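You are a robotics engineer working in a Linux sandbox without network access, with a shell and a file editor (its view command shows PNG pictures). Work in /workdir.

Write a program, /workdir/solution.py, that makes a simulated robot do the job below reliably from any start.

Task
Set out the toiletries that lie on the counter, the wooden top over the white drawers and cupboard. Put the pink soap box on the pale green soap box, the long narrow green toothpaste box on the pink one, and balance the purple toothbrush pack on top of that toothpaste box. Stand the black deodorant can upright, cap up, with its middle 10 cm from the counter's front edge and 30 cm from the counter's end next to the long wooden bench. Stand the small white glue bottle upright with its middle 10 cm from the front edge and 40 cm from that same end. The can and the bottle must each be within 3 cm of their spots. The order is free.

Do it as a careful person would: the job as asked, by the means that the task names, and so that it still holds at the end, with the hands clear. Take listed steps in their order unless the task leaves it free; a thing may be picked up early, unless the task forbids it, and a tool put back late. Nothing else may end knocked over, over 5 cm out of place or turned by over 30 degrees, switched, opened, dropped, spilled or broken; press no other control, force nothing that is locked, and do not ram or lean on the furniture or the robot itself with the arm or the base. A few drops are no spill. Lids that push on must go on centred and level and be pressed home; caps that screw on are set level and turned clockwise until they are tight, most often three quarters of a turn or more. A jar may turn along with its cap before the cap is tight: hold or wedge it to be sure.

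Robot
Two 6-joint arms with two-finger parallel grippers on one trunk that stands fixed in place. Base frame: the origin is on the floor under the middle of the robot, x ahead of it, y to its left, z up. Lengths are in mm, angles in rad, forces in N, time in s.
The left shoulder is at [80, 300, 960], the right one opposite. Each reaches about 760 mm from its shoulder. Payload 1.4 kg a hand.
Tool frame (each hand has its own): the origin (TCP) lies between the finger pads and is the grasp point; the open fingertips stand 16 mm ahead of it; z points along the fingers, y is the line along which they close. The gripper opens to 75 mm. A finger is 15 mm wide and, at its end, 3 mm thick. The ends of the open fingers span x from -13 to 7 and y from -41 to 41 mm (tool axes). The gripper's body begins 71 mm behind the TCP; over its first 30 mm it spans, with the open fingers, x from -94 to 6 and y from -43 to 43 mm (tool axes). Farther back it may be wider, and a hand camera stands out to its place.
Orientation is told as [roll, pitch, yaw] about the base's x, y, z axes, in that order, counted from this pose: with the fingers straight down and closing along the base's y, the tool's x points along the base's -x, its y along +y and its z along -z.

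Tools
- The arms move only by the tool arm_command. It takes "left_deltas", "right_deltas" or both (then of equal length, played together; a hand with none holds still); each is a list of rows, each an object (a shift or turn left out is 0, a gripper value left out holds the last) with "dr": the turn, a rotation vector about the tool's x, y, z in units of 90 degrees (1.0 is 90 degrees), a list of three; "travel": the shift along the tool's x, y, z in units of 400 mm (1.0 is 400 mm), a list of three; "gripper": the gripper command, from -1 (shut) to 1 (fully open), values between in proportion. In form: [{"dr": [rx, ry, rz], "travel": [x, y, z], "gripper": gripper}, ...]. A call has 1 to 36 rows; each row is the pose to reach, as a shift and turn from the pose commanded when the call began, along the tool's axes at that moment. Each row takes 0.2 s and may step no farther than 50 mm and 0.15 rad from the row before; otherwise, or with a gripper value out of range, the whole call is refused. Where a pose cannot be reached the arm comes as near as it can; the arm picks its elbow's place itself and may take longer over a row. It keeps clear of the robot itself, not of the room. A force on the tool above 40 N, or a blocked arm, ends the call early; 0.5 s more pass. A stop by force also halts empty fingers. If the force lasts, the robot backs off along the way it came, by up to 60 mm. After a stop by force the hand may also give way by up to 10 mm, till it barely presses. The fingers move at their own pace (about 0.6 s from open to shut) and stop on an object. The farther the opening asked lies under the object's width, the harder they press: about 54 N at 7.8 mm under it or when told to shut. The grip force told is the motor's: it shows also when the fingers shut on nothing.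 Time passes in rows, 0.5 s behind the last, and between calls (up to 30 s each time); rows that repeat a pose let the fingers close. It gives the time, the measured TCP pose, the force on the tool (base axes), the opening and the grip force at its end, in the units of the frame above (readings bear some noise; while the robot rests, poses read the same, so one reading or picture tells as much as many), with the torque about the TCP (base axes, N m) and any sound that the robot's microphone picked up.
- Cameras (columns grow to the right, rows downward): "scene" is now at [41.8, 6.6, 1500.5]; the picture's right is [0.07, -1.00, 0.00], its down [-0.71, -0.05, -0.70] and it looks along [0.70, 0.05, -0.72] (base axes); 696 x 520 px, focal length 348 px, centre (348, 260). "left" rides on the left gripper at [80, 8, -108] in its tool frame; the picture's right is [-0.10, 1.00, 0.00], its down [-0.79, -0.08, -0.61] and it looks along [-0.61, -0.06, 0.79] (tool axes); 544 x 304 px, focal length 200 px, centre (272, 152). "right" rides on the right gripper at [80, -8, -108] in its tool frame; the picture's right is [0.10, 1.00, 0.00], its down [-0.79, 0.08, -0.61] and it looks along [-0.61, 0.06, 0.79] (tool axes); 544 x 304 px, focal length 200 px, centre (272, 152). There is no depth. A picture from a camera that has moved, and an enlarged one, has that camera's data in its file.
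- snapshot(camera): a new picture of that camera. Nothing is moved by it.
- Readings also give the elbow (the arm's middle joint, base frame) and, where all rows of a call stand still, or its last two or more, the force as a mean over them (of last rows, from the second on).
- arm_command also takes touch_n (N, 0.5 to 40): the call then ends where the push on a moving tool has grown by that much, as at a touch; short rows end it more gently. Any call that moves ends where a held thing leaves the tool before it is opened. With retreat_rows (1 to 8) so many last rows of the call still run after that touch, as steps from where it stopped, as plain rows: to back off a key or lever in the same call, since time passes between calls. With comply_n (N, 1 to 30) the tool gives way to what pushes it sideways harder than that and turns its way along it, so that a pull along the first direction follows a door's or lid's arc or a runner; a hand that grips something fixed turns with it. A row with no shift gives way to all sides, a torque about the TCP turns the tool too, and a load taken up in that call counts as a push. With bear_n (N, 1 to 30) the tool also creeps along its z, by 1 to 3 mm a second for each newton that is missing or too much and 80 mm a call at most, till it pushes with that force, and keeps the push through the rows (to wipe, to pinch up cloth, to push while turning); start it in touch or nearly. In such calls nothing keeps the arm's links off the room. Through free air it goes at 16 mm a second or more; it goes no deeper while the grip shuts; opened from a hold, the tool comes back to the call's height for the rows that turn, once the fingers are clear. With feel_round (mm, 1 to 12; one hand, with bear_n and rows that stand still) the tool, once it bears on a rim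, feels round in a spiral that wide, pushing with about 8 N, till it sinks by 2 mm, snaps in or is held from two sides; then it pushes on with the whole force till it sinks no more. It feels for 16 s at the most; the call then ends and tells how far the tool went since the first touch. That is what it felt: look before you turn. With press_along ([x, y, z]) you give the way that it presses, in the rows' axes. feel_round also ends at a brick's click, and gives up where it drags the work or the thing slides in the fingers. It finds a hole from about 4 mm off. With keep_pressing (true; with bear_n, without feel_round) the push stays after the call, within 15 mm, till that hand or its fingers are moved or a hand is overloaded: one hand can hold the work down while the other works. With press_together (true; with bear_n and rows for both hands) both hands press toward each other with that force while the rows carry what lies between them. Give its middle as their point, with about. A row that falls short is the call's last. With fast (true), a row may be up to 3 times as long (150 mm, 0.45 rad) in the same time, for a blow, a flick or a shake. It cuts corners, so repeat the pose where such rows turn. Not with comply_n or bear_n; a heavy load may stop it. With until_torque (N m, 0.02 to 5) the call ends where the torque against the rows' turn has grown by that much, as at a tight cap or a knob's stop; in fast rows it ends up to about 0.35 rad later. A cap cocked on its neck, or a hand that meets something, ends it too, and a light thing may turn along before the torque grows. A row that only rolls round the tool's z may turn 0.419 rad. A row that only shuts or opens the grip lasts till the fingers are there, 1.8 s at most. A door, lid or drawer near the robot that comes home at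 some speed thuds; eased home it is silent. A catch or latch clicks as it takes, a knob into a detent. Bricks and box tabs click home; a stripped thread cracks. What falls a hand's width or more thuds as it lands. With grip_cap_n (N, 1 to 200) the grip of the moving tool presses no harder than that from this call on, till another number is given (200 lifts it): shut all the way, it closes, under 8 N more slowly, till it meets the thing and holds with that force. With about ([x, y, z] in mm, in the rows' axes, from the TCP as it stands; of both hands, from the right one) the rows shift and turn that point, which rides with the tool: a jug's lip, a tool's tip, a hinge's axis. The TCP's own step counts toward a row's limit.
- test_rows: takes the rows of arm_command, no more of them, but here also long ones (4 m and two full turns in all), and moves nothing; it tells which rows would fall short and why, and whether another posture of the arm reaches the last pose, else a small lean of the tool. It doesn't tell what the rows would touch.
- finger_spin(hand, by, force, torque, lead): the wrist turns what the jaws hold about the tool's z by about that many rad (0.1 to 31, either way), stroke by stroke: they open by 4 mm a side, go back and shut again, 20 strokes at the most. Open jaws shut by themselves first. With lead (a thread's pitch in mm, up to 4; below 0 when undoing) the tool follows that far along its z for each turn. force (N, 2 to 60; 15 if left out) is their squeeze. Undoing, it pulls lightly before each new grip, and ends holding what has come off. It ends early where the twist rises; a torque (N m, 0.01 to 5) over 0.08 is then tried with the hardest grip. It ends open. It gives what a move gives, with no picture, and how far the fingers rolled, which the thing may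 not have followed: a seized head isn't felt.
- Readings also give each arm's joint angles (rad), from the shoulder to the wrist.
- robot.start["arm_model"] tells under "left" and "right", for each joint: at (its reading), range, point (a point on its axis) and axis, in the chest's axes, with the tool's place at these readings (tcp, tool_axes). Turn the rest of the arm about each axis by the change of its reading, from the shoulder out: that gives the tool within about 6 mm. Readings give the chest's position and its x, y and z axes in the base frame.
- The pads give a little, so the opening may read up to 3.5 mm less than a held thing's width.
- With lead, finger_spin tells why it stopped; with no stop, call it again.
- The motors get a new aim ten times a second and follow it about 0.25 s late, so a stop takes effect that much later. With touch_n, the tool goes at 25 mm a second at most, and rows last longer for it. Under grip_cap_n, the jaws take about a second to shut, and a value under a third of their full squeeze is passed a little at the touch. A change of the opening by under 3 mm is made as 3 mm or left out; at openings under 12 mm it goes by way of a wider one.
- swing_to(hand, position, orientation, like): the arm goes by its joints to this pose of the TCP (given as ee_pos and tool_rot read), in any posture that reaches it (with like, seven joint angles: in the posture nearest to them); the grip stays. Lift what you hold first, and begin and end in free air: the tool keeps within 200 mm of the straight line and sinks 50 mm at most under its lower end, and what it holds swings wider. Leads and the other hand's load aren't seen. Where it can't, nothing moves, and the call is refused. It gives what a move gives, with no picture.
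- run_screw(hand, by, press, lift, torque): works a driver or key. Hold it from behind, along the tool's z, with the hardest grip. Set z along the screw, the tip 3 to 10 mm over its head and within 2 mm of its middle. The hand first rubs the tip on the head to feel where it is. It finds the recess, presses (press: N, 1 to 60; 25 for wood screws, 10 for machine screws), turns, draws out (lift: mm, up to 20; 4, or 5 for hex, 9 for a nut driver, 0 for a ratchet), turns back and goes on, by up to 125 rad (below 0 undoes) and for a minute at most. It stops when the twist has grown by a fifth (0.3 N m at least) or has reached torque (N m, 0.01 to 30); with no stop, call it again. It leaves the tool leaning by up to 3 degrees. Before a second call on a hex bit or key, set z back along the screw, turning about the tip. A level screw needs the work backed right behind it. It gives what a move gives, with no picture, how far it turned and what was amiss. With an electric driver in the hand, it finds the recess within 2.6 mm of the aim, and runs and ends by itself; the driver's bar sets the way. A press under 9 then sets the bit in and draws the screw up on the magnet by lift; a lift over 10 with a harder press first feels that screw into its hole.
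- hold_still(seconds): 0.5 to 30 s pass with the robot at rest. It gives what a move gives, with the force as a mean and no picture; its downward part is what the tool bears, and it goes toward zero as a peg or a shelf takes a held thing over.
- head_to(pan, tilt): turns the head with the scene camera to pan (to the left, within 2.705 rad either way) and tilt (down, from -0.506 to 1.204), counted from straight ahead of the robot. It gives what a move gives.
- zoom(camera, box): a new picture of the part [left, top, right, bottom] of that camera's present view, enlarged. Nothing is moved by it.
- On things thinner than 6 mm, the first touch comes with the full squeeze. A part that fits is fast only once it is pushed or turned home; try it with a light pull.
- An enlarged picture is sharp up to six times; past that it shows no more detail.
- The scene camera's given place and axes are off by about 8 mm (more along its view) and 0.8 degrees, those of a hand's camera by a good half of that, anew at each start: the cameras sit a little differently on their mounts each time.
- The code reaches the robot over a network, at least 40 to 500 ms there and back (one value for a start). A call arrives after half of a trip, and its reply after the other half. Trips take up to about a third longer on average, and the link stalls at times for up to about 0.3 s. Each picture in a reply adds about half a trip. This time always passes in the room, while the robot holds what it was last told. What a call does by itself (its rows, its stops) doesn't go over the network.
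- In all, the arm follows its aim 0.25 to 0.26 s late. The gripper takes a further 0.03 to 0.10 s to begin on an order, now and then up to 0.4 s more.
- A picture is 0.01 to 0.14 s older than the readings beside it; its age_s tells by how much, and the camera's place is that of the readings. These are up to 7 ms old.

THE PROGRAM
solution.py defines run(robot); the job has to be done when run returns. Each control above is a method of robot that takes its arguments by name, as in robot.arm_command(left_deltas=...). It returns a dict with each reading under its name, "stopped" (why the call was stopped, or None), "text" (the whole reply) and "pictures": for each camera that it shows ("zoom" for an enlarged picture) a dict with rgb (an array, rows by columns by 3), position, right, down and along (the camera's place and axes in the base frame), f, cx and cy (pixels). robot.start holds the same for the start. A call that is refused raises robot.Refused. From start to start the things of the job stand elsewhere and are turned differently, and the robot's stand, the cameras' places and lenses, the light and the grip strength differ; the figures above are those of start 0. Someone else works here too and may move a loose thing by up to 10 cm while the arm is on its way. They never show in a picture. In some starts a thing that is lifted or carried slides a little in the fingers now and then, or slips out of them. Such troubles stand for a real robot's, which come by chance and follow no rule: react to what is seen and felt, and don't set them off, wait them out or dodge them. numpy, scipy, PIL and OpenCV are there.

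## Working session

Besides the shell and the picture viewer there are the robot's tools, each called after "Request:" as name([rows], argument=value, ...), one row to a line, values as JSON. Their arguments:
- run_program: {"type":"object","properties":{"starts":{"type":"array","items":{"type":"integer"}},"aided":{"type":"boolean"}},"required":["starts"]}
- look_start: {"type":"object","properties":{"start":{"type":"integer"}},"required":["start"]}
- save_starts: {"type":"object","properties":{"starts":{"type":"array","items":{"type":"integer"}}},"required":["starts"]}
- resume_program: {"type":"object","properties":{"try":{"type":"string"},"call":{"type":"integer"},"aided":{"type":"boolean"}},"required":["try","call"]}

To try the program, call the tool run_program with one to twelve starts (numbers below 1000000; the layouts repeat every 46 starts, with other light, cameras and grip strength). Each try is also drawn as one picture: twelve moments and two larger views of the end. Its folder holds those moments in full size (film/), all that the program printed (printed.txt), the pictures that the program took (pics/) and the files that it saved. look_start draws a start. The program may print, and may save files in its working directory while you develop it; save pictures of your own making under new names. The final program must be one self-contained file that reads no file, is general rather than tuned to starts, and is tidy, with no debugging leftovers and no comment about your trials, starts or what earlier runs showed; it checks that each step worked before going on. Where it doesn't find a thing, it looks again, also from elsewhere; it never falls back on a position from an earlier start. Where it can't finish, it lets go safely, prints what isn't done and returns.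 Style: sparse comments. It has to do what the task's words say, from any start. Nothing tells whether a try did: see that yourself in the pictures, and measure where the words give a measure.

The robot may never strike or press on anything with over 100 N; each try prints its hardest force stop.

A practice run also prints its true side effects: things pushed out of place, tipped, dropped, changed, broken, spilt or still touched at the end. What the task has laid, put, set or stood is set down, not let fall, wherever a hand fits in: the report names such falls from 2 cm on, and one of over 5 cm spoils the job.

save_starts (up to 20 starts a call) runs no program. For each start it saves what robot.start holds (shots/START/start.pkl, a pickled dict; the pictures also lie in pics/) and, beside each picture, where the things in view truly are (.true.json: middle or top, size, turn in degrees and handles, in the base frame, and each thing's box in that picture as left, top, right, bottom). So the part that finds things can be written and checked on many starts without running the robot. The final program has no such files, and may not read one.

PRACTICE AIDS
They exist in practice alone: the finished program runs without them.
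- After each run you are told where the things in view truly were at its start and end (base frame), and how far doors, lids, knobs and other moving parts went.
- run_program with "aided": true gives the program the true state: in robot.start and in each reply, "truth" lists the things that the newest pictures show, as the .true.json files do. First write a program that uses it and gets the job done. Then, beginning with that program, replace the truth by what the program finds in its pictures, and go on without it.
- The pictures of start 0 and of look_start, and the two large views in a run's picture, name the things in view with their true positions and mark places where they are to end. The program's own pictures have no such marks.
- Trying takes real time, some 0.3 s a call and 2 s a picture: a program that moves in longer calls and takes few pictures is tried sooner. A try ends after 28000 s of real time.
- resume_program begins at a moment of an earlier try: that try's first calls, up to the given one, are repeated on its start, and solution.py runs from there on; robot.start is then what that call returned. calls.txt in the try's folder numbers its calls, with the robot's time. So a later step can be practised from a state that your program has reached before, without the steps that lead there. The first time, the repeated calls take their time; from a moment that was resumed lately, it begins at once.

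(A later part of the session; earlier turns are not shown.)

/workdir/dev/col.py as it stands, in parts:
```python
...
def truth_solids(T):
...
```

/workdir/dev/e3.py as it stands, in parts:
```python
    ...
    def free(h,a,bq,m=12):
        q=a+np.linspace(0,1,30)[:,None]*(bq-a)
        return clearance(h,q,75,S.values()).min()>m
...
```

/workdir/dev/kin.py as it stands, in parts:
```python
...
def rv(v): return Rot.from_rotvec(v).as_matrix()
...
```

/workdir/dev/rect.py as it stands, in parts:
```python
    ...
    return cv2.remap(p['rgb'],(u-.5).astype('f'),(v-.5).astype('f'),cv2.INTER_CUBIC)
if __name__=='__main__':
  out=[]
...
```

Request:
run_program(starts=[0,1,2,4,8,13,15,18], aided=true)

```text
start 0: the program ran to its end; ended at 56 s after 42 calls; force stops 0; side effects: none; picture: runs/007_start0/film.png
truly, at the start (base frame, mm): soap box middle [396.0, 73.0, 915.0], turned -149.0 degrees; soap box middle [374.0, -86.0, 915.0], turned 117.0 degrees; toothpaste box middle [414.0, -310.0, 917.0], turned -173.0 degrees; toothbrush pack middle [628.0, -185.0, 907.0], turned 71.0 degrees; deodorant can middle [420.0, 278.0, 924.0], turned 180.0 degrees; counter top [618.0, 130.0, 900.0], turned 90.0 degrees; glue bottle middle [553.0, 174.0, 944.0], turned 120.0 degrees; deodorant cap middle [420.0, 328.0, 924.0], turned 180.0 degrees; orange juice bottle middle [530.0, 460.0, 1016.0], turned -100.0 degrees; glue cap middle [553.0, 174.0, 993.0], turned 120.0 degrees; drink can middle [490.0, 560.0, 957.0], turned -100.0 degrees; top drawer unit drawer middle [577.0, 430.0, 781.0], slid to 0.0 (shut 0.0, open 475.0)
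truly, at the end (base frame, mm): soap box middle [396.0, 73.0, 915.0], turned -149.0 degrees; soap box middle [374.0, -86.0, 915.0], turned 117.0 degrees; toothpaste box middle [414.0, -310.0, 917.0], turned -173.0 degrees; toothbrush pack middle [628.0, -185.0, 907.0], turned 71.0 degrees; deodorant can middle [420.0, 278.0, 924.0], turned 180.0 degrees; counter top [618.0, 130.0, 900.0], turned 90.0 degrees; glue bottle middle [553.0, 174.0, 944.0], turned 120.0 degrees; drink can middle [490.0, 560.0, 957.0], turned -100.0 degrees; deodorant cap middle [420.0, 328.0, 924.0], turned 180.0 degrees; lid middle [530.0, 460.0, 1129.0], turned -100.0 degrees; orange juice bottle middle [530.0, 460.0, 1016.0], turned -100.0 degrees
truly, parts that move: top drawer unit drawer slides from 0 (shut) to 475 (open) mm: 0 at the start, 0 to 0 on the way, 0 at the end; second drawer unit drawer slides from 0 (shut) to 475 (open) mm: 0 at the start, 0 to 0 on the way, 0 at the end; light switch rocker turns from -7 (shut) to 7 (open) degrees: 7 at the start, 7 to 7 on the way, 7 at the end

start 1: the program ran to its end; ended at 45 s after 44 calls; force stops 0; side effects: none; picture: runs/007_start1/film.png
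truly, at the start (base frame, mm): soap box middle [457.0, 60.0, 915.0], turned -154.0 degrees; soap box middle [489.0, -106.0, 915.0], turned -81.0 degrees; toothpaste box middle [507.0, -308.0, 917.0], turned -68.0 degrees; toothbrush pack middle [716.0, -249.0, 907.0], turned -51.0 degrees; deodorant can middle [470.0, 278.0, 924.0], turned 180.0 degrees; counter top [668.0, 130.0, 900.0], turned 90.0 degrees; glue bottle middle [573.0, 226.0, 944.0], turned -97.0 degrees; deodorant cap middle [470.0, 328.0, 924.0], turned 180.0 degrees; glue cap middle [573.0, 226.0, 993.0], turned -97.0 degrees; orange juice bottle middle [580.0, 460.0, 1016.0], turned -100.0 degrees; drink can middle [540.0, 560.0, 957.0], turned -100.0 degrees; top drawer unit drawer middle [627.0, 430.0, 781.0], slid to 0.0 (shut 0.0, open 475.0); right stock cupboard door middle [427.0, -219.0, 511.0], turned to 0.0 degrees (shut 0.0, open 108.0); lid middle [580.0, 460.0, 1129.0], turned -100.0 degrees; second drawer unit drawer middle [627.0, 430.0, 637.0], slid to 0.0 (shut 0.0, open 475.0)
truly, at the end (base frame, mm): soap box middle [457.0, 60.0, 915.0], turned -154.0 degrees; soap box middle [489.0, -106.0, 915.0], turned -81.0 degrees; toothpaste box middle [507.0, -308.0, 917.0], turned -68.0 degrees; toothbrush pack middle [716.0, -249.0, 907.0], turned -51.0 degrees; deodorant can middle [470.0, 278.0, 924.0], turned 180.0 degrees; counter top [668.0, 130.0, 900.0], turned 90.0 degrees; glue bottle middle [573.0, 226.0, 944.0], turned -97.0 degrees; deodorant cap middle [470.0, 328.0, 924.0], turned 180.0 degrees; drink can middle [540.0, 560.0, 957.0], turned -100.0 degrees; lid middle [580.0, 460.0, 1129.0], turned -100.0 degrees; orange juice bottle middle [580.0, 460.0, 1016.0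], turned -100.0 degrees
truly, parts that move: top drawer unit drawer slides from 0 (shut) to 475 (open) mm: 0 at the start, 0 to 0 on the way, 0 at the end; right stock cupboard door turns from 0 (shut) to 108 (open) degrees: 0 at the start, 0 to 0 on the way, 0 at the end; second drawer unit drawer slides from 0 (shut) to 475 (open) mm: 0 at the start, 0 to 0 on the way, 0 at the end; light switch rocker turns from -7 (shut) to 7 (open) degrees: 7 at the start, 7 to 7 on the way, 7 at the end

start 2: the program ran to its end; ended at 59 s after 41 calls; force stops 0; side effects: none; picture: runs/007_start2/film.png
truly, at the start (base frame, mm): soap box middle [495.0, -30.0, 915.0], turned -169.0 degrees; soap box middle [521.0, -161.0, 915.0], turned -158.0 degrees; toothpaste box middle [558.0, -288.0, 917.0], turned 21.0 degrees; toothbrush pack middle [732.0, -244.0, 907.0], turned -60.0 degrees; deodorant can middle [520.0, 228.0, 924.0], turned 180.0 degrees; glue bottle middle [662.0, 80.0, 944.0], turned -50.0 degrees; deodorant cap middle [520.0, 278.0, 924.0], turned 180.0 degrees; orange juice bottle middle [630.0, 410.0, 1016.0], turned -100.0 degrees; drink can middle [590.0, 510.0, 957.0], turned -100.0 degrees; top drawer unit drawer middle [677.0, 380.0, 781.0], slid to 0.0 (shut 0.0, open 475.0); lid middle [630.0, 410.0, 1129.0], turned -100.0 degrees; glue cap middle [662.0, 80.0, 993.0], turned -50.0 degrees; second drawer unit drawer middle [677.0, 380.0, 637.0], slid to 0.0 (shut 0.0, open 475.0); right stock cupboard door middle [477.0, -269.0, 511.0], turned to 0.0 degrees (shut 0.0, open 108.0)
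truly, at the end (base frame, mm): soap box middle [495.0, -30.0, 915.0], turned -169.0 degrees; soap box middle [521.0, -161.0, 915.0], turned -158.0 degrees; toothpaste box middle [558.0, -288.0, 917.0], turned 21.0 degrees; toothbrush pack middle [732.0, -244.0, 907.0], turned -60.0 degrees; deodorant can middle [520.0, 228.0, 924.0], turned 180.0 degrees; glue bottle middle [662.0, 80.0, 944.0], turned -50.0 degrees
truly, parts that move: top drawer unit drawer slides from 0 (shut) to 475 (open) mm: 0 at the start, 0 to 0 on the way, 0 at the end; second drawer unit drawer slides from 0 (shut) to 475 (open) mm: 0 at the start, 0 to 0 on the way, 0 at the end; right stock cupboard door turns from 0 (shut) to 108 (open) degrees: 0 at the start, 0 to 0 on the way, 0 at the end; light switch rocker turns from -7 (shut) to 7 (open) degrees: 7 at the start, 7 to 7 on the way, 7 at the end
none can

start 4: the program ran to its end; ended at 48 s after 35 calls; force stops 0; side effects: none; picture: runs/007_start4/film.png
truly, at the start (base frame, mm): soap box middle [530.0, -7.0, 915.0], turned 84.0 degrees; soap box middle [574.0, -119.0, 915.0], turned 10.0 degrees; toothpaste box middle [615.0, -285.0, 917.0], turned 109.0 degrees; toothbrush pack middle [832.0, -212.0, 907.0], turned 59.0 degrees; deodorant can middle [570.0, 278.0, 924.0], turned 180.0 degrees; counter top [768.0, 130.0, 900.0], turned 90.0 degrees; glue bottle middle [694.0, 297.0, 944.0], turned 61.0 degrees; deodorant cap middle [570.0, 328.0, 924.0], turned 180.0 degrees; glue cap middle [694.0, 297.0, 993.0], turned 61.0 degrees; orange juice bottle middle [680.0, 460.0, 1016.0], turned -100.0 degrees; drink can middle [640.0, 560.0, 957.0], turned -100.0 degrees; top drawer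 unit drawer middle [727.0, 430.0, 781.0], slid to 0.0 (shut 0.0, open 475.0); right stock cupboard door middle [527.0, -219.0, 511.0], turned to 0.0 degrees (shut 0.0, open 108.0); lid middle [680.0, 460.0, 1129.0], turned -100.0 degrees; second drawer unit drawer middle [727.0, 430.0, 637.0], slid to 0.0 (shut 0.0, open 475.0)
truly, at the end (base frame, mm): soap box middle [530.0, -7.0, 915.0], turned 84.0 degrees; soap box middle [574.0, -119.0, 915.0], turned 10.0 degrees; toothpaste box middle [615.0, -285.0, 917.0], turned 109.0 degrees; toothbrush pack middle [832.0, -212.0, 907.0], turned 59.0 degrees; deodorant can middle [570.0, 278.0, 924.0], turned 180.0 degrees; counter top [768.0, 130.0, 900.0], turned 90.0 degrees; glue bottle middle [694.0, 297.0, 944.0], turned 61.0 degrees
truly, parts that move: top drawer unit drawer slides from 0 (shut) to 475 (open) mm: 0 at the start, 0 to 0 on the way, 0 at the end; right stock cupboard door turns from 0 (shut) to 108 (open) degrees: 0 at the start, 0 to 0 on the way, 0 at the end; second drawer unit drawer slides from 0 (shut) to 475 (open) mm: 0 at the start, 0 to 0 on the way, 0 at the end
none can
none paste
none pack

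start 8: the program ran to its end; ended at 63 s after 44 calls; force stops 0; side effects: none; picture: runs/007_start8/film.png
truly, at the start (base frame, mm): soap box middle [488.0, -42.0, 915.0], turned -95.0 degrees; soap box middle [422.0, -209.0, 915.0], turned 84.0 degrees; toothpaste box middle [501.0, -186.0, 917.0], turned 82.0 degrees; toothbrush pack middle [632.0, -158.0, 907.0], turned -106.0 degrees; deodorant can middle [470.0, 278.0, 924.0], turned 180.0 degrees; counter top [668.0, 130.0, 900.0], turned 90.0 degrees; glue bottle middle [600.0, 310.0, 944.0], turned -10.0 degrees; deodorant cap middle [470.0, 328.0, 924.0], turned 180.0 degrees; glue cap middle [600.0, 310.0, 993.0], turned -10.0 degrees; orange juice bottle middle [580.0, 460.0, 1016.0], turned -100.0 degrees; drink can middle [540.0, 560.0, 957.0], turned -100.0 degrees; top drawer unit drawer middle [627.0, 430.0, 781.0], slid to 0.0 (shut 0.0, open 475.0); right stock cupboard door middle [427.0, -219.0, 511.0], turned to 0.0 degrees (shut 0.0, open 108.0); lid middle [580.0, 460.0, 1129.0], turned -100.0 degrees; second drawer unit drawer middle [627.0, 430.0, 637.0], slid to 0.0 (shut 0.0, open 475.0)
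truly, at the end (base frame, mm): soap box middle [488.0, -42.0, 915.0], turned -95.0 degrees; soap box middle [422.0, -209.0, 915.0], turned 84.0 degrees; toothpaste box middle [501.0, -186.0, 917.0], turned 82.0 degrees; toothbrush pack middle [632.0, -158.0, 907.0], turned -106.0 degrees; deodorant can middle [470.0, 278.0, 924.0], turned 180.0 degrees; counter top [668.0, 130.0, 900.0], turned 90.0 degrees; glue bottle middle [600.0, 310.0, 944.0], turned -10.0 degrees; deodorant cap middle [470.0, 328.0, 924.0], turned 180.0 degrees; drink can middle [540.0, 560.0, 957.0], turned -100.0 degrees; lid middle [580.0, 460.0, 1129.0], turned -100.0 degrees; orange juice bottle middle [580.0, 460.0, 1016.0], turned -100.0 degrees
truly, parts that move: top drawer unit drawer slides from 0 (shut) to 475 (open) mm: 0 at the start, 0 to 0 on the way, 0 at the end; right stock cupboard door turns from 0 (shut) to 108 (open) degrees: 0 at the start, 0 to 0 on the way, 0 at the end; second drawer unit drawer slides from 0 (shut) to 475 (open) mm: 0 at the start, 0 to 0 on the way, 0 at the end

start 13: the program ran to its end; ended at 54 s after 42 calls; force stops 0; side effects: none; picture: runs/007_start13/film.png
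truly, at the start (base frame, mm): soap box middle [428.0, 64.0, 915.0], turned -20.0 degrees; soap box middle [389.0, -152.0, 915.0], turned -110.0 degrees; toothpaste box middle [497.0, -325.0, 917.0], turned 90.0 degrees; toothbrush pack middle [613.0, -159.0, 907.0], turned 59.0 degrees; deodorant can middle [420.0, 228.0, 924.0], turned 180.0 degrees; counter top [618.0, 80.0, 900.0], turned 90.0 degrees; glue cap middle [536.0, 291.0, 993.0], turned 173.0 degrees; orange juice bottle middle [530.0, 410.0, 1016.0], turned -100.0 degrees; top drawer unit drawer middle [577.0, 380.0, 781.0], slid to 0.0 (shut 0.0, open 475.0); drink can middle [490.0, 510.0, 957.0], turned -100.0 degrees; lid middle [530.0, 410.0, 1129.0], turned -100.0 degrees; second drawer unit drawer middle [577.0, 380.0, 637.0], slid to 0.0 (shut 0.0, open 475.0); right stock cupboard door middle [377.0, -269.0, 511.0], turned to 0.0 degrees (shut 0.0, open 108.0); left stock cupboard door middle [377.0, 29.0, 511.0], turned to 0.0 degrees (shut 0.0, open 108.0)
truly, at the end (base frame, mm): soap box middle [428.0, 64.0, 915.0], turned -20.0 degrees; soap box middle [389.0, -152.0, 915.0], turned -110.0 degrees; toothpaste box middle [497.0, -325.0, 917.0], turned 90.0 degrees; toothbrush pack middle [613.0, -159.0, 907.0], turned 59.0 degrees; deodorant can middle [420.0, 228.0, 924.0], turned 180.0 degrees; counter top [618.0, 80.0, 900.0], turned 90.0 degrees; glue bottle middle [536.0, 291.0, 944.0], turned 173.0 degrees; drink can middle [490.0, 510.0, 957.0], turned -100.0 degrees; lid middle [530.0, 410.0, 1129.0], turned -100.0 degrees; deodorant cap middle [420.0, 278.0, 924.0], turned 180.0 degrees; orange juice bottle middle [530.0, 410.0, 1016.0], turned -100.0 degrees
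truly, parts that move: top drawer unit drawer slides from 0 (shut) to 475 (open) mm: 0 at the start, 0 to 0 on the way, 0 at the end; second drawer unit drawer slides from 0 (shut) to 475 (open) mm: 0 at the start, 0 to 0 on the way, 0 at the end; right stock cupboard door turns from 0 (shut) to 108 (open) degrees: 0 at the start, 0 to 0 on the way, 0 at the end; left stock cupboard door turns from 0 (shut) to 108 (open) degrees: 0 at the start, 0 to 0 on the way, 0 at the end

start 15: the program ran to its end; ended at 55 s after 44 calls; force stops 0; side effects: none; picture: runs/007_start15/film.png
truly, at the start (base frame, mm): soap box middle [468.0, 52.0, 915.0], turned 168.0 degrees; soap box middle [433.0, -117.0, 915.0], turned -71.0 degrees; toothpaste box middle [481.0, -247.0, 917.0], turned -37.0 degrees; toothbrush pack middle [681.0, -112.0, 907.0], turned -27.0 degrees; deodorant can middle [470.0, 278.0, 924.0], turned 180.0 degrees; counter top [668.0, 130.0, 900.0], turned 90.0 degrees; glue bottle middle [577.0, 188.0, 944.0], turned -161.0 degrees; deodorant cap middle [470.0, 328.0, 924.0], turned 180.0 degrees; glue cap middle [577.0, 188.0, 993.0], turned -161.0 degrees; orange juice bottle middle [580.0, 460.0, 1016.0], turned -100.0 degrees; drink can middle [540.0, 560.0, 957.0], turned -100.0 degrees; top drawer unit drawer middle [627.0, 430.0, 781.0], slid to 0.0 (shut 0.0, open 475.0); right stock cupboard door middle [427.0, -219.0, 511.0], turned to 0.0 degrees (shut 0.0, open 108.0); lid middle [580.0, 460.0, 1129.0], turned -100.0 degrees; second drawer unit drawer middle [627.0, 430.0, 637.0], slid to 0.0 (shut 0.0, open 475.0)
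truly, at the end (base frame, mm): soap box middle [468.0, 52.0, 915.0], turned 168.0 degrees; soap box middle [433.0, -117.0, 915.0], turned -71.0 degrees; toothpaste box middle [481.0, -247.0, 917.0], turned -37.0 degrees; toothbrush pack middle [681.0, -112.0, 907.0], turned -27.0 degrees; deodorant can middle [470.0, 278.0, 924.0], turned 180.0 degrees; counter top [668.0, 130.0, 900.0], turned 90.0 degrees; glue bottle middle [577.0, 188.0, 944.0], turned -161.0 degrees; deodorant cap middle [470.0, 328.0, 924.0], turned 180.0 degrees; drink can middle [540.0, 560.0, 957.0], turned -100.0 degrees; lid middle [580.0, 460.0, 1129.0], turned -100.0 degrees; orange juice bottle middle [580.0, 460.0, 1016.0], turned -100.0 degrees
truly, parts that move: top drawer unit drawer slides from 0 (shut) to 475 (open) mm: 0 at the start, 0 to 0 on the way, 0 at the end; right stock cupboard door turns from 0 (shut) to 108 (open) degrees: 0 at the start, 0 to 0 on the way, 0 at the end; second drawer unit drawer slides from 0 (shut) to 475 (open) mm: 0 at the start, 0 to 0 on the way, 0 at the end; light switch rocker turns from -7 (shut) to 7 (open) degrees: 7 at the start, 7 to 7 on the way, 7 at the end

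start 18: the program ran to its end; ended at 43 s after 35 calls; force stops 0; side effects: none; picture: runs/007_start18/film.png
truly, at the start (base frame, mm): soap box middle [534.0, -109.0, 915.0], turned 159.0 degrees; soap box middle [549.0, -217.0, 915.0], turned 10.0 degrees; toothpaste box middle [604.0, -371.0, 917.0], turned -117.0 degrees; toothbrush pack middle [768.0, -273.0, 907.0], turned 44.0 degrees; deodorant can middle [570.0, 178.0, 924.0], turned 180.0 degrees; counter top [768.0, 30.0, 900.0], turned 90.0 degrees; glue bottle middle [672.0, 50.0, 944.0], turned 155.0 degrees; deodorant cap middle [570.0, 228.0, 924.0], turned 180.0 degrees; drink can middle [640.0, 460.0, 957.0], turned -100.0 degrees; orange juice bottle middle [680.0, 360.0, 1016.0], turned -100.0 degrees; top drawer unit drawer middle [727.0, 330.0, 781.0], slid to 0.0 (shut 0.0, open 475.0); lid middle [680.0, 360.0, 1129.0], turned -100.0 degrees; glue cap middle [672.0, 50.0, 993.0], turned 155.0 degrees; right stock cupboard door middle [527.0, -319.0, 511.0], turned to 0.0 degrees (shut 0.0, open 108.0); second drawer unit drawer middle [727.0, 330.0, 637.0], slid to 0.0 (shut 0.0, open 475.0)
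truly, at the end (base frame, mm): soap box middle [534.0, -109.0, 915.0], turned 159.0 degrees; soap box middle [549.0, -217.0, 915.0], turned 10.0 degrees; toothpaste box middle [604.0, -371.0, 917.0], turned -117.0 degrees; toothbrush pack middle [768.0, -273.0, 907.0], turned 44.0 degrees; deodorant can middle [570.0, 178.0, 924.0], turned 180.0 degrees; counter top [768.0, 30.0, 900.0], turned 90.0 degrees; glue bottle middle [672.0, 50.0, 944.0], turned 155.0 degrees
truly, parts that move: top drawer unit drawer slides from 0 (shut) to 475 (open) mm: 0 at the start, 0 to 0 on the way, 0 at the end; right stock cupboard door turns from 0 (shut) to 108 (open) degrees: 0 at the start, 0 to 0 on the way, 0 at the end; second drawer unit drawer slides from 0 (shut) to 475 (open) mm: 0 at the start, 0 to 0 on the way, 0 at the end
none can
none paste
none pack
```

```bash
cd /workdir; cat > dev/data.py <<'E'
import pickle,sys,os,cv2,glob,numpy as np
sys.path.insert(0,'/workdir/dev')
def name_truth(L):
    o={}
    soaps=sorted([t for t in L if t['name']=='soap box'],key=lambda t:-t['centre'][1])
    if len(soaps)==2: o['pink'],o['green']=soaps
    for t in L:
        k={'toothpaste box':'paste','toothbrush pack':'pack','deodorant can':'can','deodorant cap':'cap','glue bottle':'glue','orange juice bottle':'juice','drink can':'drink','counter':'counter'}.get(t['name'])
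        if k:o[k]=t
    return o
def load(d):
    log=pickle.load(open(d+'/log.pkl','rb'))
    Z=[(n,k,list(r['pictures'].values())[0],st,r.get('truth')) for n,k,r,st in log[1:] if r.get('pictures')]
    T=name_truth(Z[0][4])
    if 'counter' not in T:
        x,y,_=T['can']['centre'];T['counter']={'top':[x+198,y-148,900]}
    return dict(T=T,over=Z[0][2],full=Z[1][2],halves=[Z[2][2],Z[3][2]],near=dict(zip(('pink','green','paste','pack','can','glue'),[z[2] for z in Z[4:10]])),
      hand=[(k['camera'],k['target'],p,st,Z[i+1][2]) for i,(n,k,p,st,_) in enumerate(Z) if 'target' in k],
      tips=[(k['camera'],Z[i-1][2],p,st) for i,(n,k,p,st,_) in enumerate(Z) if n=='zoom' and k['camera']!='scene'])
def grid(ims,n,path,scale=1):
    ims=list(ims)
    while len(ims)%n: ims.append(ims[0]*0)
    g=np.vstack([np.hstack(ims[i:i+n]) for i in range(0,len(ims),n)])
    if scale!=1: g=cv2.resize(g,None,fx=scale,fy=scale,interpolation=cv2.INTER_AREA)
    cv2.imwrite(path,g[:,:,::-1] if g.ndim==3 else g,[1,88])
RUNS=sorted(glob.glob('/workdir/runs/007_*'),key=lambda s:int(s.split('start')[-1]))
E
python3 -c "
import sys;sys.path.insert(0,'dev')
from data import *
D=[load(r) for r in RUNS]
grid([h[2]['rgb'] for d in (D[0],D[4],D[5]) for h in d['hand']][:21],3,'dev/a.jpg',.9)
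grid([d['full']['rgb'][90:430] for d in D],2,'dev/b.jpg')
"
```

```text
(no output)
```

View /workdir/dev/a.jpg

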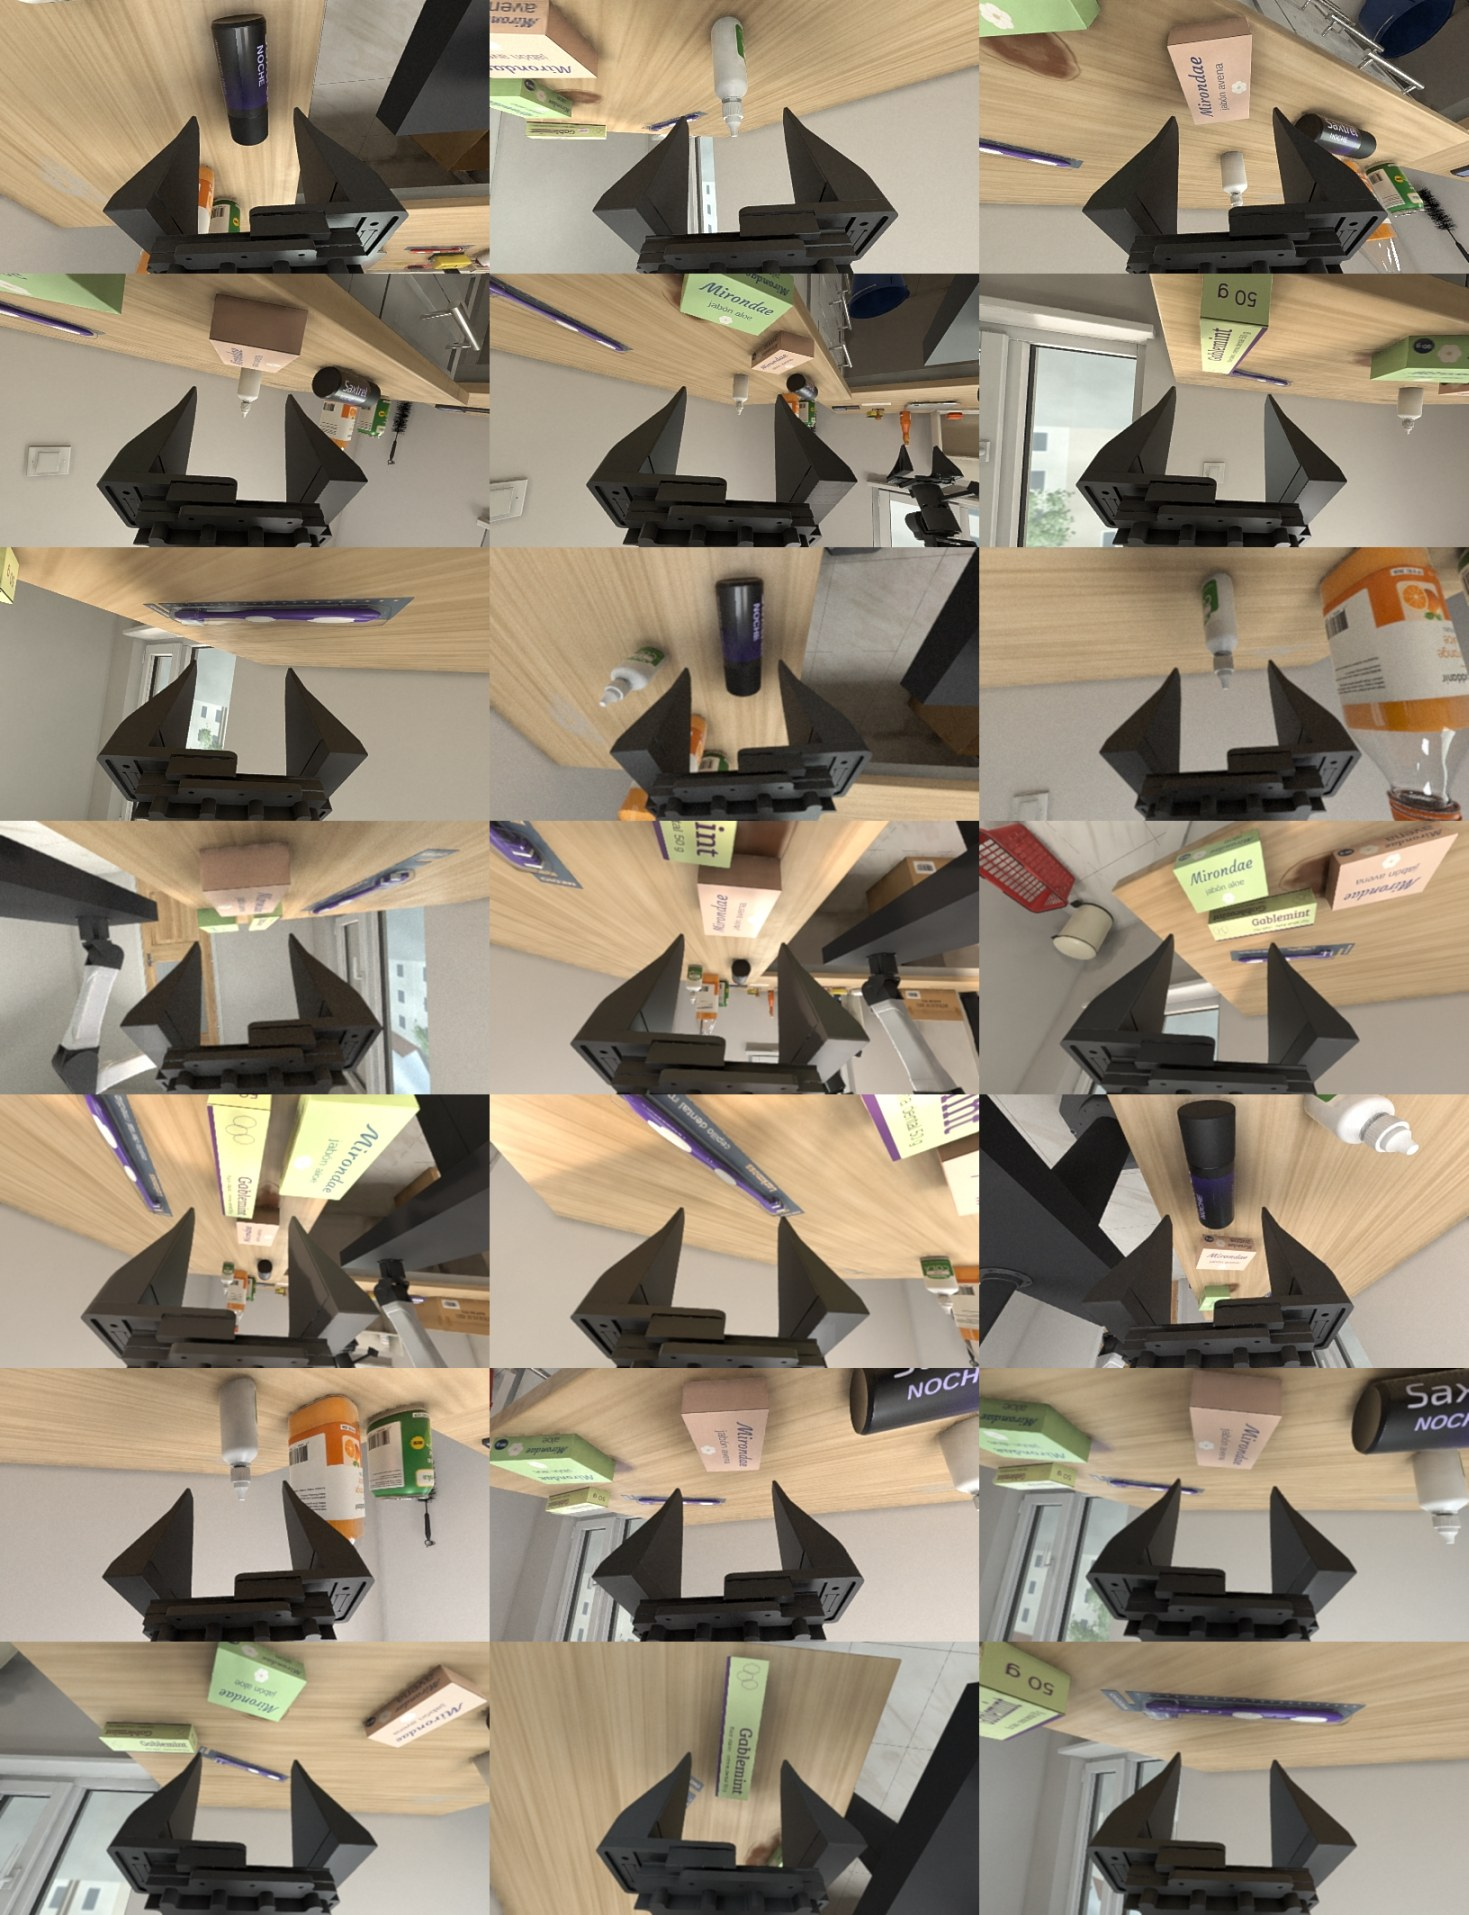

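View /workdir/dev/b.jpg

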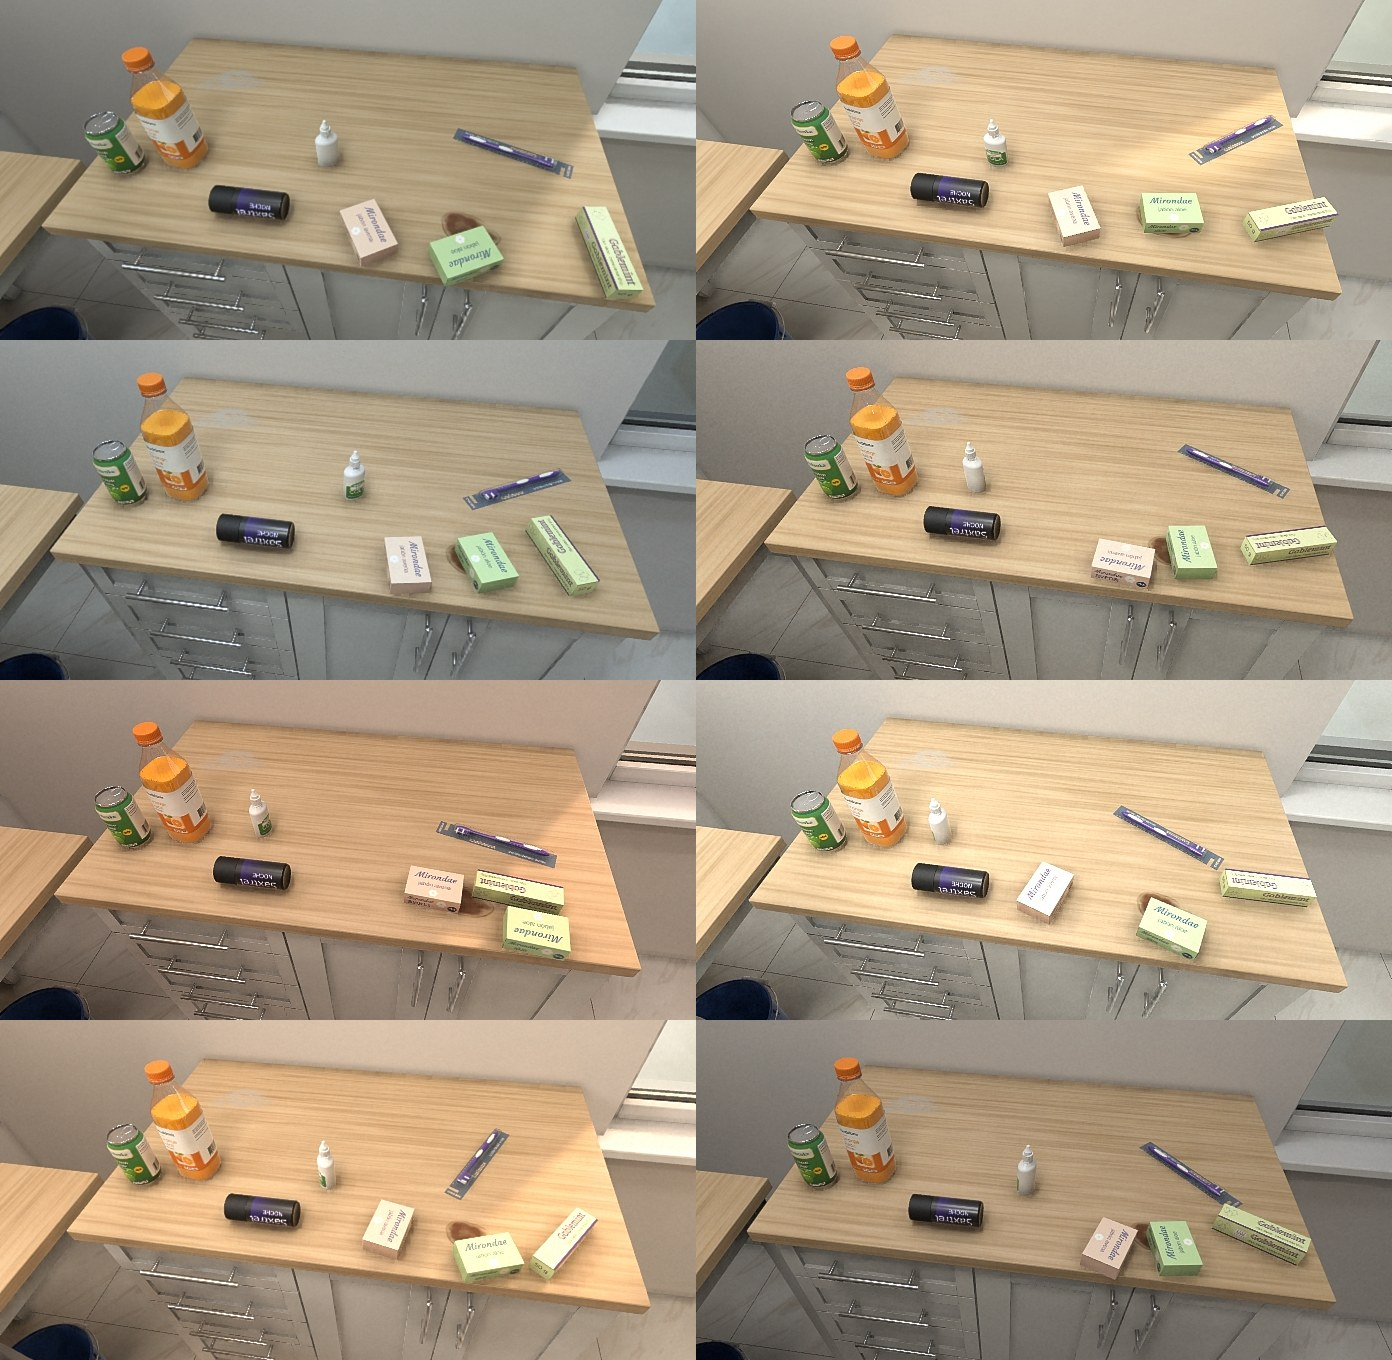

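```bash
cd /workdir; cat > dev/vis.py <<'E'
import numpy as np, cv2
from scipy.spatial import ConvexHull
from scipy.ndimage import gaussian_filter1d
from kin import *
class View:
    def __init__(s,pic):
        s.rgb=pic['rgb'];s.pos=np.array(pic['position'],float)
        u,_,vt=np.linalg.svd(np.array([pic['right'],pic['down'],pic['along']]).T);s.R=u@vt
        s.f=pic['f'];s.c=np.array([pic['cx'],pic['cy']])-.5
        lab=cv2.cvtColor(s.rgb.astype('f')/255,cv2.COLOR_RGB2Lab)
        s.lab=cv2.GaussianBlur(lab*np.float32([1,2,2]),(0,0),.6)
        s.free=np.ones(s.rgb.shape[:2],np.uint8)
    def project(s,P):
        q=(P-s.pos)@s.R;return s.c+s.f*q[...,:2]/np.maximum(q[...,2:],1)
    def shift(s,x,about):
        r=rv(x[3:]);s.pos=about+r@(s.pos-about)+x[:3];s.R=r@s.R
def sample(im,uv):
    sh=uv.shape[:-1];u=uv.reshape(sh[0],-1,2).astype('f')
    return cv2.remap(im,u[...,0],u[...,1],cv2.INTER_LINEAR,borderMode=cv2.BORDER_REPLICATE).reshape(*sh,*im.shape[2:])
CORN=np.array([[x,y,z] for x in(-1,1) for y in(-1,1) for z in(-1,1)],float)
def box_edges(c,R,half,eye):
    e=(eye-c)@R;out=[]
    for i in range(8):
        for ax,bit in enumerate((4,2,1)):
            if not i&bit and any(CORN[i,k]*e[k]>half[k] for k in range(3) if k!=ax):
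                out.append(c+(CORN[[i,i|bit]]*half)@R.T)
    return out
def hull_edges(V,eye):
    d=V.mean(0)-eye;d/=np.linalg.norm(d);a=np.cross(d,[.3,.5,.81]);a/=np.linalg.norm(a)
    q=(V-eye)@np.array([a,np.cross(d,a),d]).T
    k=ConvexHull(q[:,:2]/np.maximum(q[:,2:],1e-3)).vertices
    return list(np.stack([V[k],V[np.roll(k,-1)]],1))
def lathe(prof,sy=1,n=20):
    a=np.arange(n)*2*np.pi/n
    return np.array([[r*np.cos(t),sy*r*np.sin(t),z] for z,r in prof for t in a])
def hidden(P,eye,solid):
    c,R,half,_=solid;a=(P-c)@R;d=(eye-c)@R-a
    d=np.where(np.abs(d)<1e-9,1e-9,d);t0=(-half-a)/d;t1=(half-a)/d
    lo=np.minimum(t0,t1).max(-1);hi=np.maximum(t0,t1).min(-1)
    return (hi>np.maximum(lo,1e-3))&(lo<1)
def samples(v,edges,blockers,step=7):
    P,T=[],[]
    for a,b in edges:
        L=np.linalg.norm(b-a);n=max(1,int(L/2))
        p=a+(np.arange(n)[:,None]+.5)/n*(b-a)
        P.append(p);T.append(np.tile((b-a)/n,(n,1)))
    P=np.concatenate(P);T=np.concatenate(T)
    uv=v.project(P);ok=((P-v.pos)@v.R[:,2]>25)&(uv>3).all(1)&(uv<np.array(v.rgb.shape[1::-1])-4).all(1)
    P,T,uv=P[ok],T[ok],uv[ok]
    s=np.cumsum(np.linalg.norm(v.project(P+T)-uv,axis=1))//step
    k=np.flatnonzero(np.diff(s)>0);P,T,uv=P[k],T[k],uv[k]
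    ok=v.free[uv[:,1].round().astype(int),uv[:,0].round().astype(int)]>0
    for b in blockers: ok&=~hidden(P,v.pos,b)
    return P[ok],T[ok]
def profiles(v,P,T,K):
    uv=v.project(P);t=v.project(P+T*.1)-uv;t/=np.linalg.norm(t,axis=1,keepdims=True);n=t[:,::-1]*[1,-1]
    d=np.arange(-K-1,K+2)
    g=uv[:,None,None]+d[:,None,None]*n[:,None,None]+np.arange(-3,4,1.5)[:,None]*t[:,None,None]
    c=sample(v.lab,g);gr=(c[:,2:]-c[:,:-2])/2
    m=np.linalg.norm(gr.mean(2),axis=-1);coh=m/(np.linalg.norm(gr,axis=-1).mean(2)+.3)
    m=m*coh**2
    pk=np.zeros_like(m);a,b,c=m[:,:-2],m[:,1:-1],m[:,2:]
    top=(b>a)&(b>=c);off=np.where(top,.5*(a-c)/np.minimum(a-2*b+c,-1e-6),0)
    w=top*b**2/(b**2+3.0**2)*(sample(v.free,g[:,2:-2,2])>0)
    pk[:,1:-1]+=w*(1-np.abs(off));pk[:,2:]+=w*np.maximum(off,0);pk[:,:-2]+=w*np.maximum(-off,0)
    return uv,n,pk
def solve(J,pk,sig,tries,rng=np.random.default_rng(0),wt=None):
    K=(pk.shape[1]-1)//2;d=np.arange(-K,K+1);A=J*sig;idx=np.arange(len(J))
    wt=np.ones(len(J)) if wt is None else wt
    def table(s): return np.log(1+6*gaussian_filter1d(pk,s,axis=1,mode='constant')*np.sqrt(s)*2.5)
    def score(X,tab):
        k=np.clip(np.round(X@A.T).astype(int)+K,0,2*K);return (tab[idx,k]*wt).sum(1)*.3-.5*(X**2).sum(1)
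    X=np.vstack([np.zeros(len(sig)),rng.standard_normal((tries,len(sig)))])
    s0=max(1.,K/9)
    X=X[np.argsort(-score(X,table(s0)))[:max(1,min(12,tries))]]
    for s in np.geomspace(s0*1.3,.8,10):
        r=d-(X@A.T)[:,:,None];w=pk*np.exp(-.5*(r/s)**2);tot=w.sum(2)
        e=(w*r).sum(2)/(tot+1e-9);W=wt*.3*tot/(tot+.15)/s**2
        H=np.einsum('kn,ni,nj->kij',W,A,A)+np.eye(len(sig))
        X=X+np.linalg.solve(H,((W*e)@A-X)[...,None])[...,0]
    b=np.argmax(score(X,table(1.)))
    return X[b]*sig,tot[b],np.linalg.inv(H[b])*np.outer(sig,sig)
def jac(v,P,n,about):
    uv=v.project(P);out=[]
    for k in range(6):
        x=np.zeros(6);x[k]=.1 if k<3 else 1e-4
        Q=P+x[:3]+np.cross(x[3:],P-about)
        out.append(((v.project(Q)-uv)*n).sum(1)/x[k])
    return np.array(out).T
E
cat > dev/t5.py <<'E'
import sys;sys.path.insert(0,'dev')
from data import *
from vis import *
exec(open('dev/col.py').read())
np.set_printoptions(precision=1,suppress=True,linewidth=170)
def edges_of(k,S,eye):
    c,R,half,_=S[k]
    if k in('pink','green','paste'): return box_edges(c,R,half,eye)
    if k=='pack':
        V=c+np.array([[-118,-18,-6.5],[118,-18,-6.5],[118,18,-6.5],[-118,18,-6.5]])@R.T;return list(np.stack([V,np.roll(V,1,0)],1))
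    if k=='can': return hull_edges(c+lathe([(-64,22),(-61,24.5),(61,24.5),(64,22)])@R.T,eye)
    return []
def counter_edges(C,x0=-288,x1=312,y0=-500,y1=500,th=28):
    V=C+np.array([[x0,y0,0],[x0,y1,0],[x1,y1,0],[x1,y0,0],[x0,y0,-th],[x0,y1,-th]])
    return [V[[0,1]],V[[1,2]],V[[2,3]],V[[3,0]],V[[4,5]]]
def fitcam(v,S,C,about,sig,Ks,counter=True):
    p0=about.copy();R0=v.R.copy();pos0=v.pos.copy();x=np.zeros(6)
    for K,tries in Ks:
        PT=[samples(v,e,[S[j] for j in S if j!=k and j not in('pack','counter')]) for k in S for e in [edges_of(k,S,v.pos) if k!='counter' else (counter_edges(C) if counter else [])] if e]
        P=np.concatenate([a for a,b in PT]);T=np.concatenate([b for a,b in PT])
        uv,n,pk=profiles(v,P,T,K)
        dx,tot,cov=solve(-jac(v,P,n,about),pk,sig,tries)
        v.shift(dx,about);about=about+dx[:3]
    return about-p0,np.degrees(Rot.from_matrix(v.R@R0.T).as_rotvec()),P,tot,cov
def draw(v,P,tot):
    im=v.rgb.copy()
    for u,t in zip(v.project(P),tot): cv2.circle(im,tuple((u*16).astype(int)),14,(0,255,0) if t>.25 else (255,0,0),-1,16,4)
    return im
if __name__=='__main__':
  for r in RUNS:
    D=load(r);S=truth_solids(D['T']);C=np.array(D['T']['counter']['top'],float)
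    v=View(D['full'])
    dp,dr,P,tot,cov=fitcam(v,S,C,v.pos.copy(),np.array([6,6,6,.012,.012,.012]),[(20,1500),(5,0),(4,0)],False)
    o=[]
    for e in counter_edges(C):
        P,T=samples(v,[e],[S[j] for j in S if j not in('pack','counter')]);uv,n,pk=profiles(v,P,T,12)
        J=jac(v,P,n,C);ax=0 if abs(T[0,0])<1e-6 else 1
        ds=np.arange(-25,25,.5);sc=[np.mean([np.interp(d*J[i,ax],np.arange(-12,13),pk[i]) for i in range(len(P))]) for d in ds]
        o.append(ds[np.argmax(sc)])
    print(r[-8:],dp,dr,(tot>.25).mean().round(2),np.array(o))
E
python3 dev/t5.py
```

```text
7_start0 [11.1  2.6 -4. ] [ 0.3 -0.4 -0.5] 0.92 [-5.   9.5 13.5  0.   8.5]
7_start1 [-4.4 -1.1  2.4] [-0.2  0.   0.5] 0.97 [-7.5  7.  18.  -2.   8. ]
7_start2 [ 9.   1.1 -7.1] [-0.1  0.1  0.3] 0.91 [-9.5 10.  14.   0.   8. ]
7_start4 [-0.3  3.8  2.7] [0.4 0.9 1.2] 0.97 [ 6.   9.5 14.5  0.   8. ]
7_start8 [-9.2 -5.3  7.7] [ 0.1 -0.1 -0.1] 0.97 [-7.5  5.  10.  -2.   8. ]
_start13 [-0.9  1.5 10.9] [-0.2 -0.5  0.1] 0.94 [-5.   7.5 13.5  0.   8. ]
_start15 [-17.3   2.    8.4] [ 0.7 -0.1  0.2] 0.92 [-8.   7.5 15.  -2.   8. ]
_start18 [ -5.1 -12.1   9.6] [-0.3  0.  -0.2] 0.97 [ 6.5  7.  10.  -2.   8. ]
```

```bash
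cd /workdir; cat > dev/t6.py <<'E'
import sys;sys.path.insert(0,'dev')
from t5 import *
from scipy.optimize import least_squares
ims=[]
CP=np.array([-281,320,-501,505,28.])
for r in RUNS:
    D=load(r);S=truth_solids(D['T']);C=np.array(D['T']['counter']['top'],float)
    v=View(D['full']);p0=v.pos.copy()
    dp,dr,P,tot,cov=fitcam(v,S,C,v.pos.copy(),np.array([6,6,6,.012,.012,.012]),[(20,1500),(5,0),(4,0)],False)
    x=np.r_[dp,np.radians(dr),CP]
    for it in range(3):
        rows=[];rhs=[]
        for pic in [D['full']]+D['halves']+list(D['near'].values()):
            v=View(pic);v.shift(x[:6],p0)
            E=[(k,edges_of(k,S,v.pos)) for k in('pink','green','paste','pack')]+[(i,[e]) for i,e in enumerate(counter_edges(C,*x[6:]))]
            for k,e in E:
                P,T=samples(v,e,[S[j] for j in S if j!=k and j not in('pack','counter')])
                if not len(P):continue
                uv,n,pk=profiles(v,P,T,5);J=jac(v,P,n,v.pos);d=np.arange(-5,6)
                w=pk*np.exp(-.5*(d/(2.5-it*.5))**2);t=w.sum(1);e=(w*d).sum(1)/(t+1e-9)
                A=np.zeros((len(P),11));A[:,:6]=-J
                if k in(0,4):A[:,6]=J[:,0]
                if k==4:A[:,10]=-J[:,2]
                if k==2:A[:,7]=J[:,0]
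                if k==3:A[:,8]=J[:,1]
                if k==1:A[:,9]=J[:,1]
                W=np.sqrt(t/(t+.3));rows.append(A*W[:,None]);rhs.append(e*W)
        A=np.vstack(rows);x+=np.linalg.lstsq(A,np.concatenate(rhs),rcond=None)[0]
    print(r[-8:],x[:3],np.degrees(x[3:6]),x[6:],np.std(np.concatenate(rhs)).round(2))
E
python3 dev/t6.py
```

```text
7_start0 [11.   3.8 -3.5] [ 0.2 -0.4 -0.6] [-280.7  327.2 -500.8  508.9   25.7] 0.41
7_start1 [-3.  -2.7  4. ] [-0.1  0.2  0.6] [-281.1  327.7 -500.9  509.5   25.7] 0.41
7_start2 [ 8.2  3.4 -5.4] [-0.2  0.1  0.2] [-281.4  327.5 -501.   511.1   25.6] 0.48
7_start4 [0.1 3.4 5.2] [0.4 1.  1.2] [-281.6  327.1 -500.8  510.9   25.6] 0.46
7_start8 [-11.5  -8.4   8.1] [ 0.3 -0.3  0. ] [-281.2  327.9 -501.8  508.8   25.4] 0.49
_start13 [-1.   2.2 11.4] [-0.3 -0.5  0.1] [-280.9  326.7 -501.   508.3   25.6] 0.42
_start15 [-16.8   0.9   8. ] [ 0.7 -0.1  0.2] [-281.2  327.8 -501.2  508.6   25.4] 0.43
_start18 [ -7.8 -14.5  10.3] [-0.1 -0.1 -0.1] [-281.8  327.4 -500.9  511.    25.5] 0.43
```

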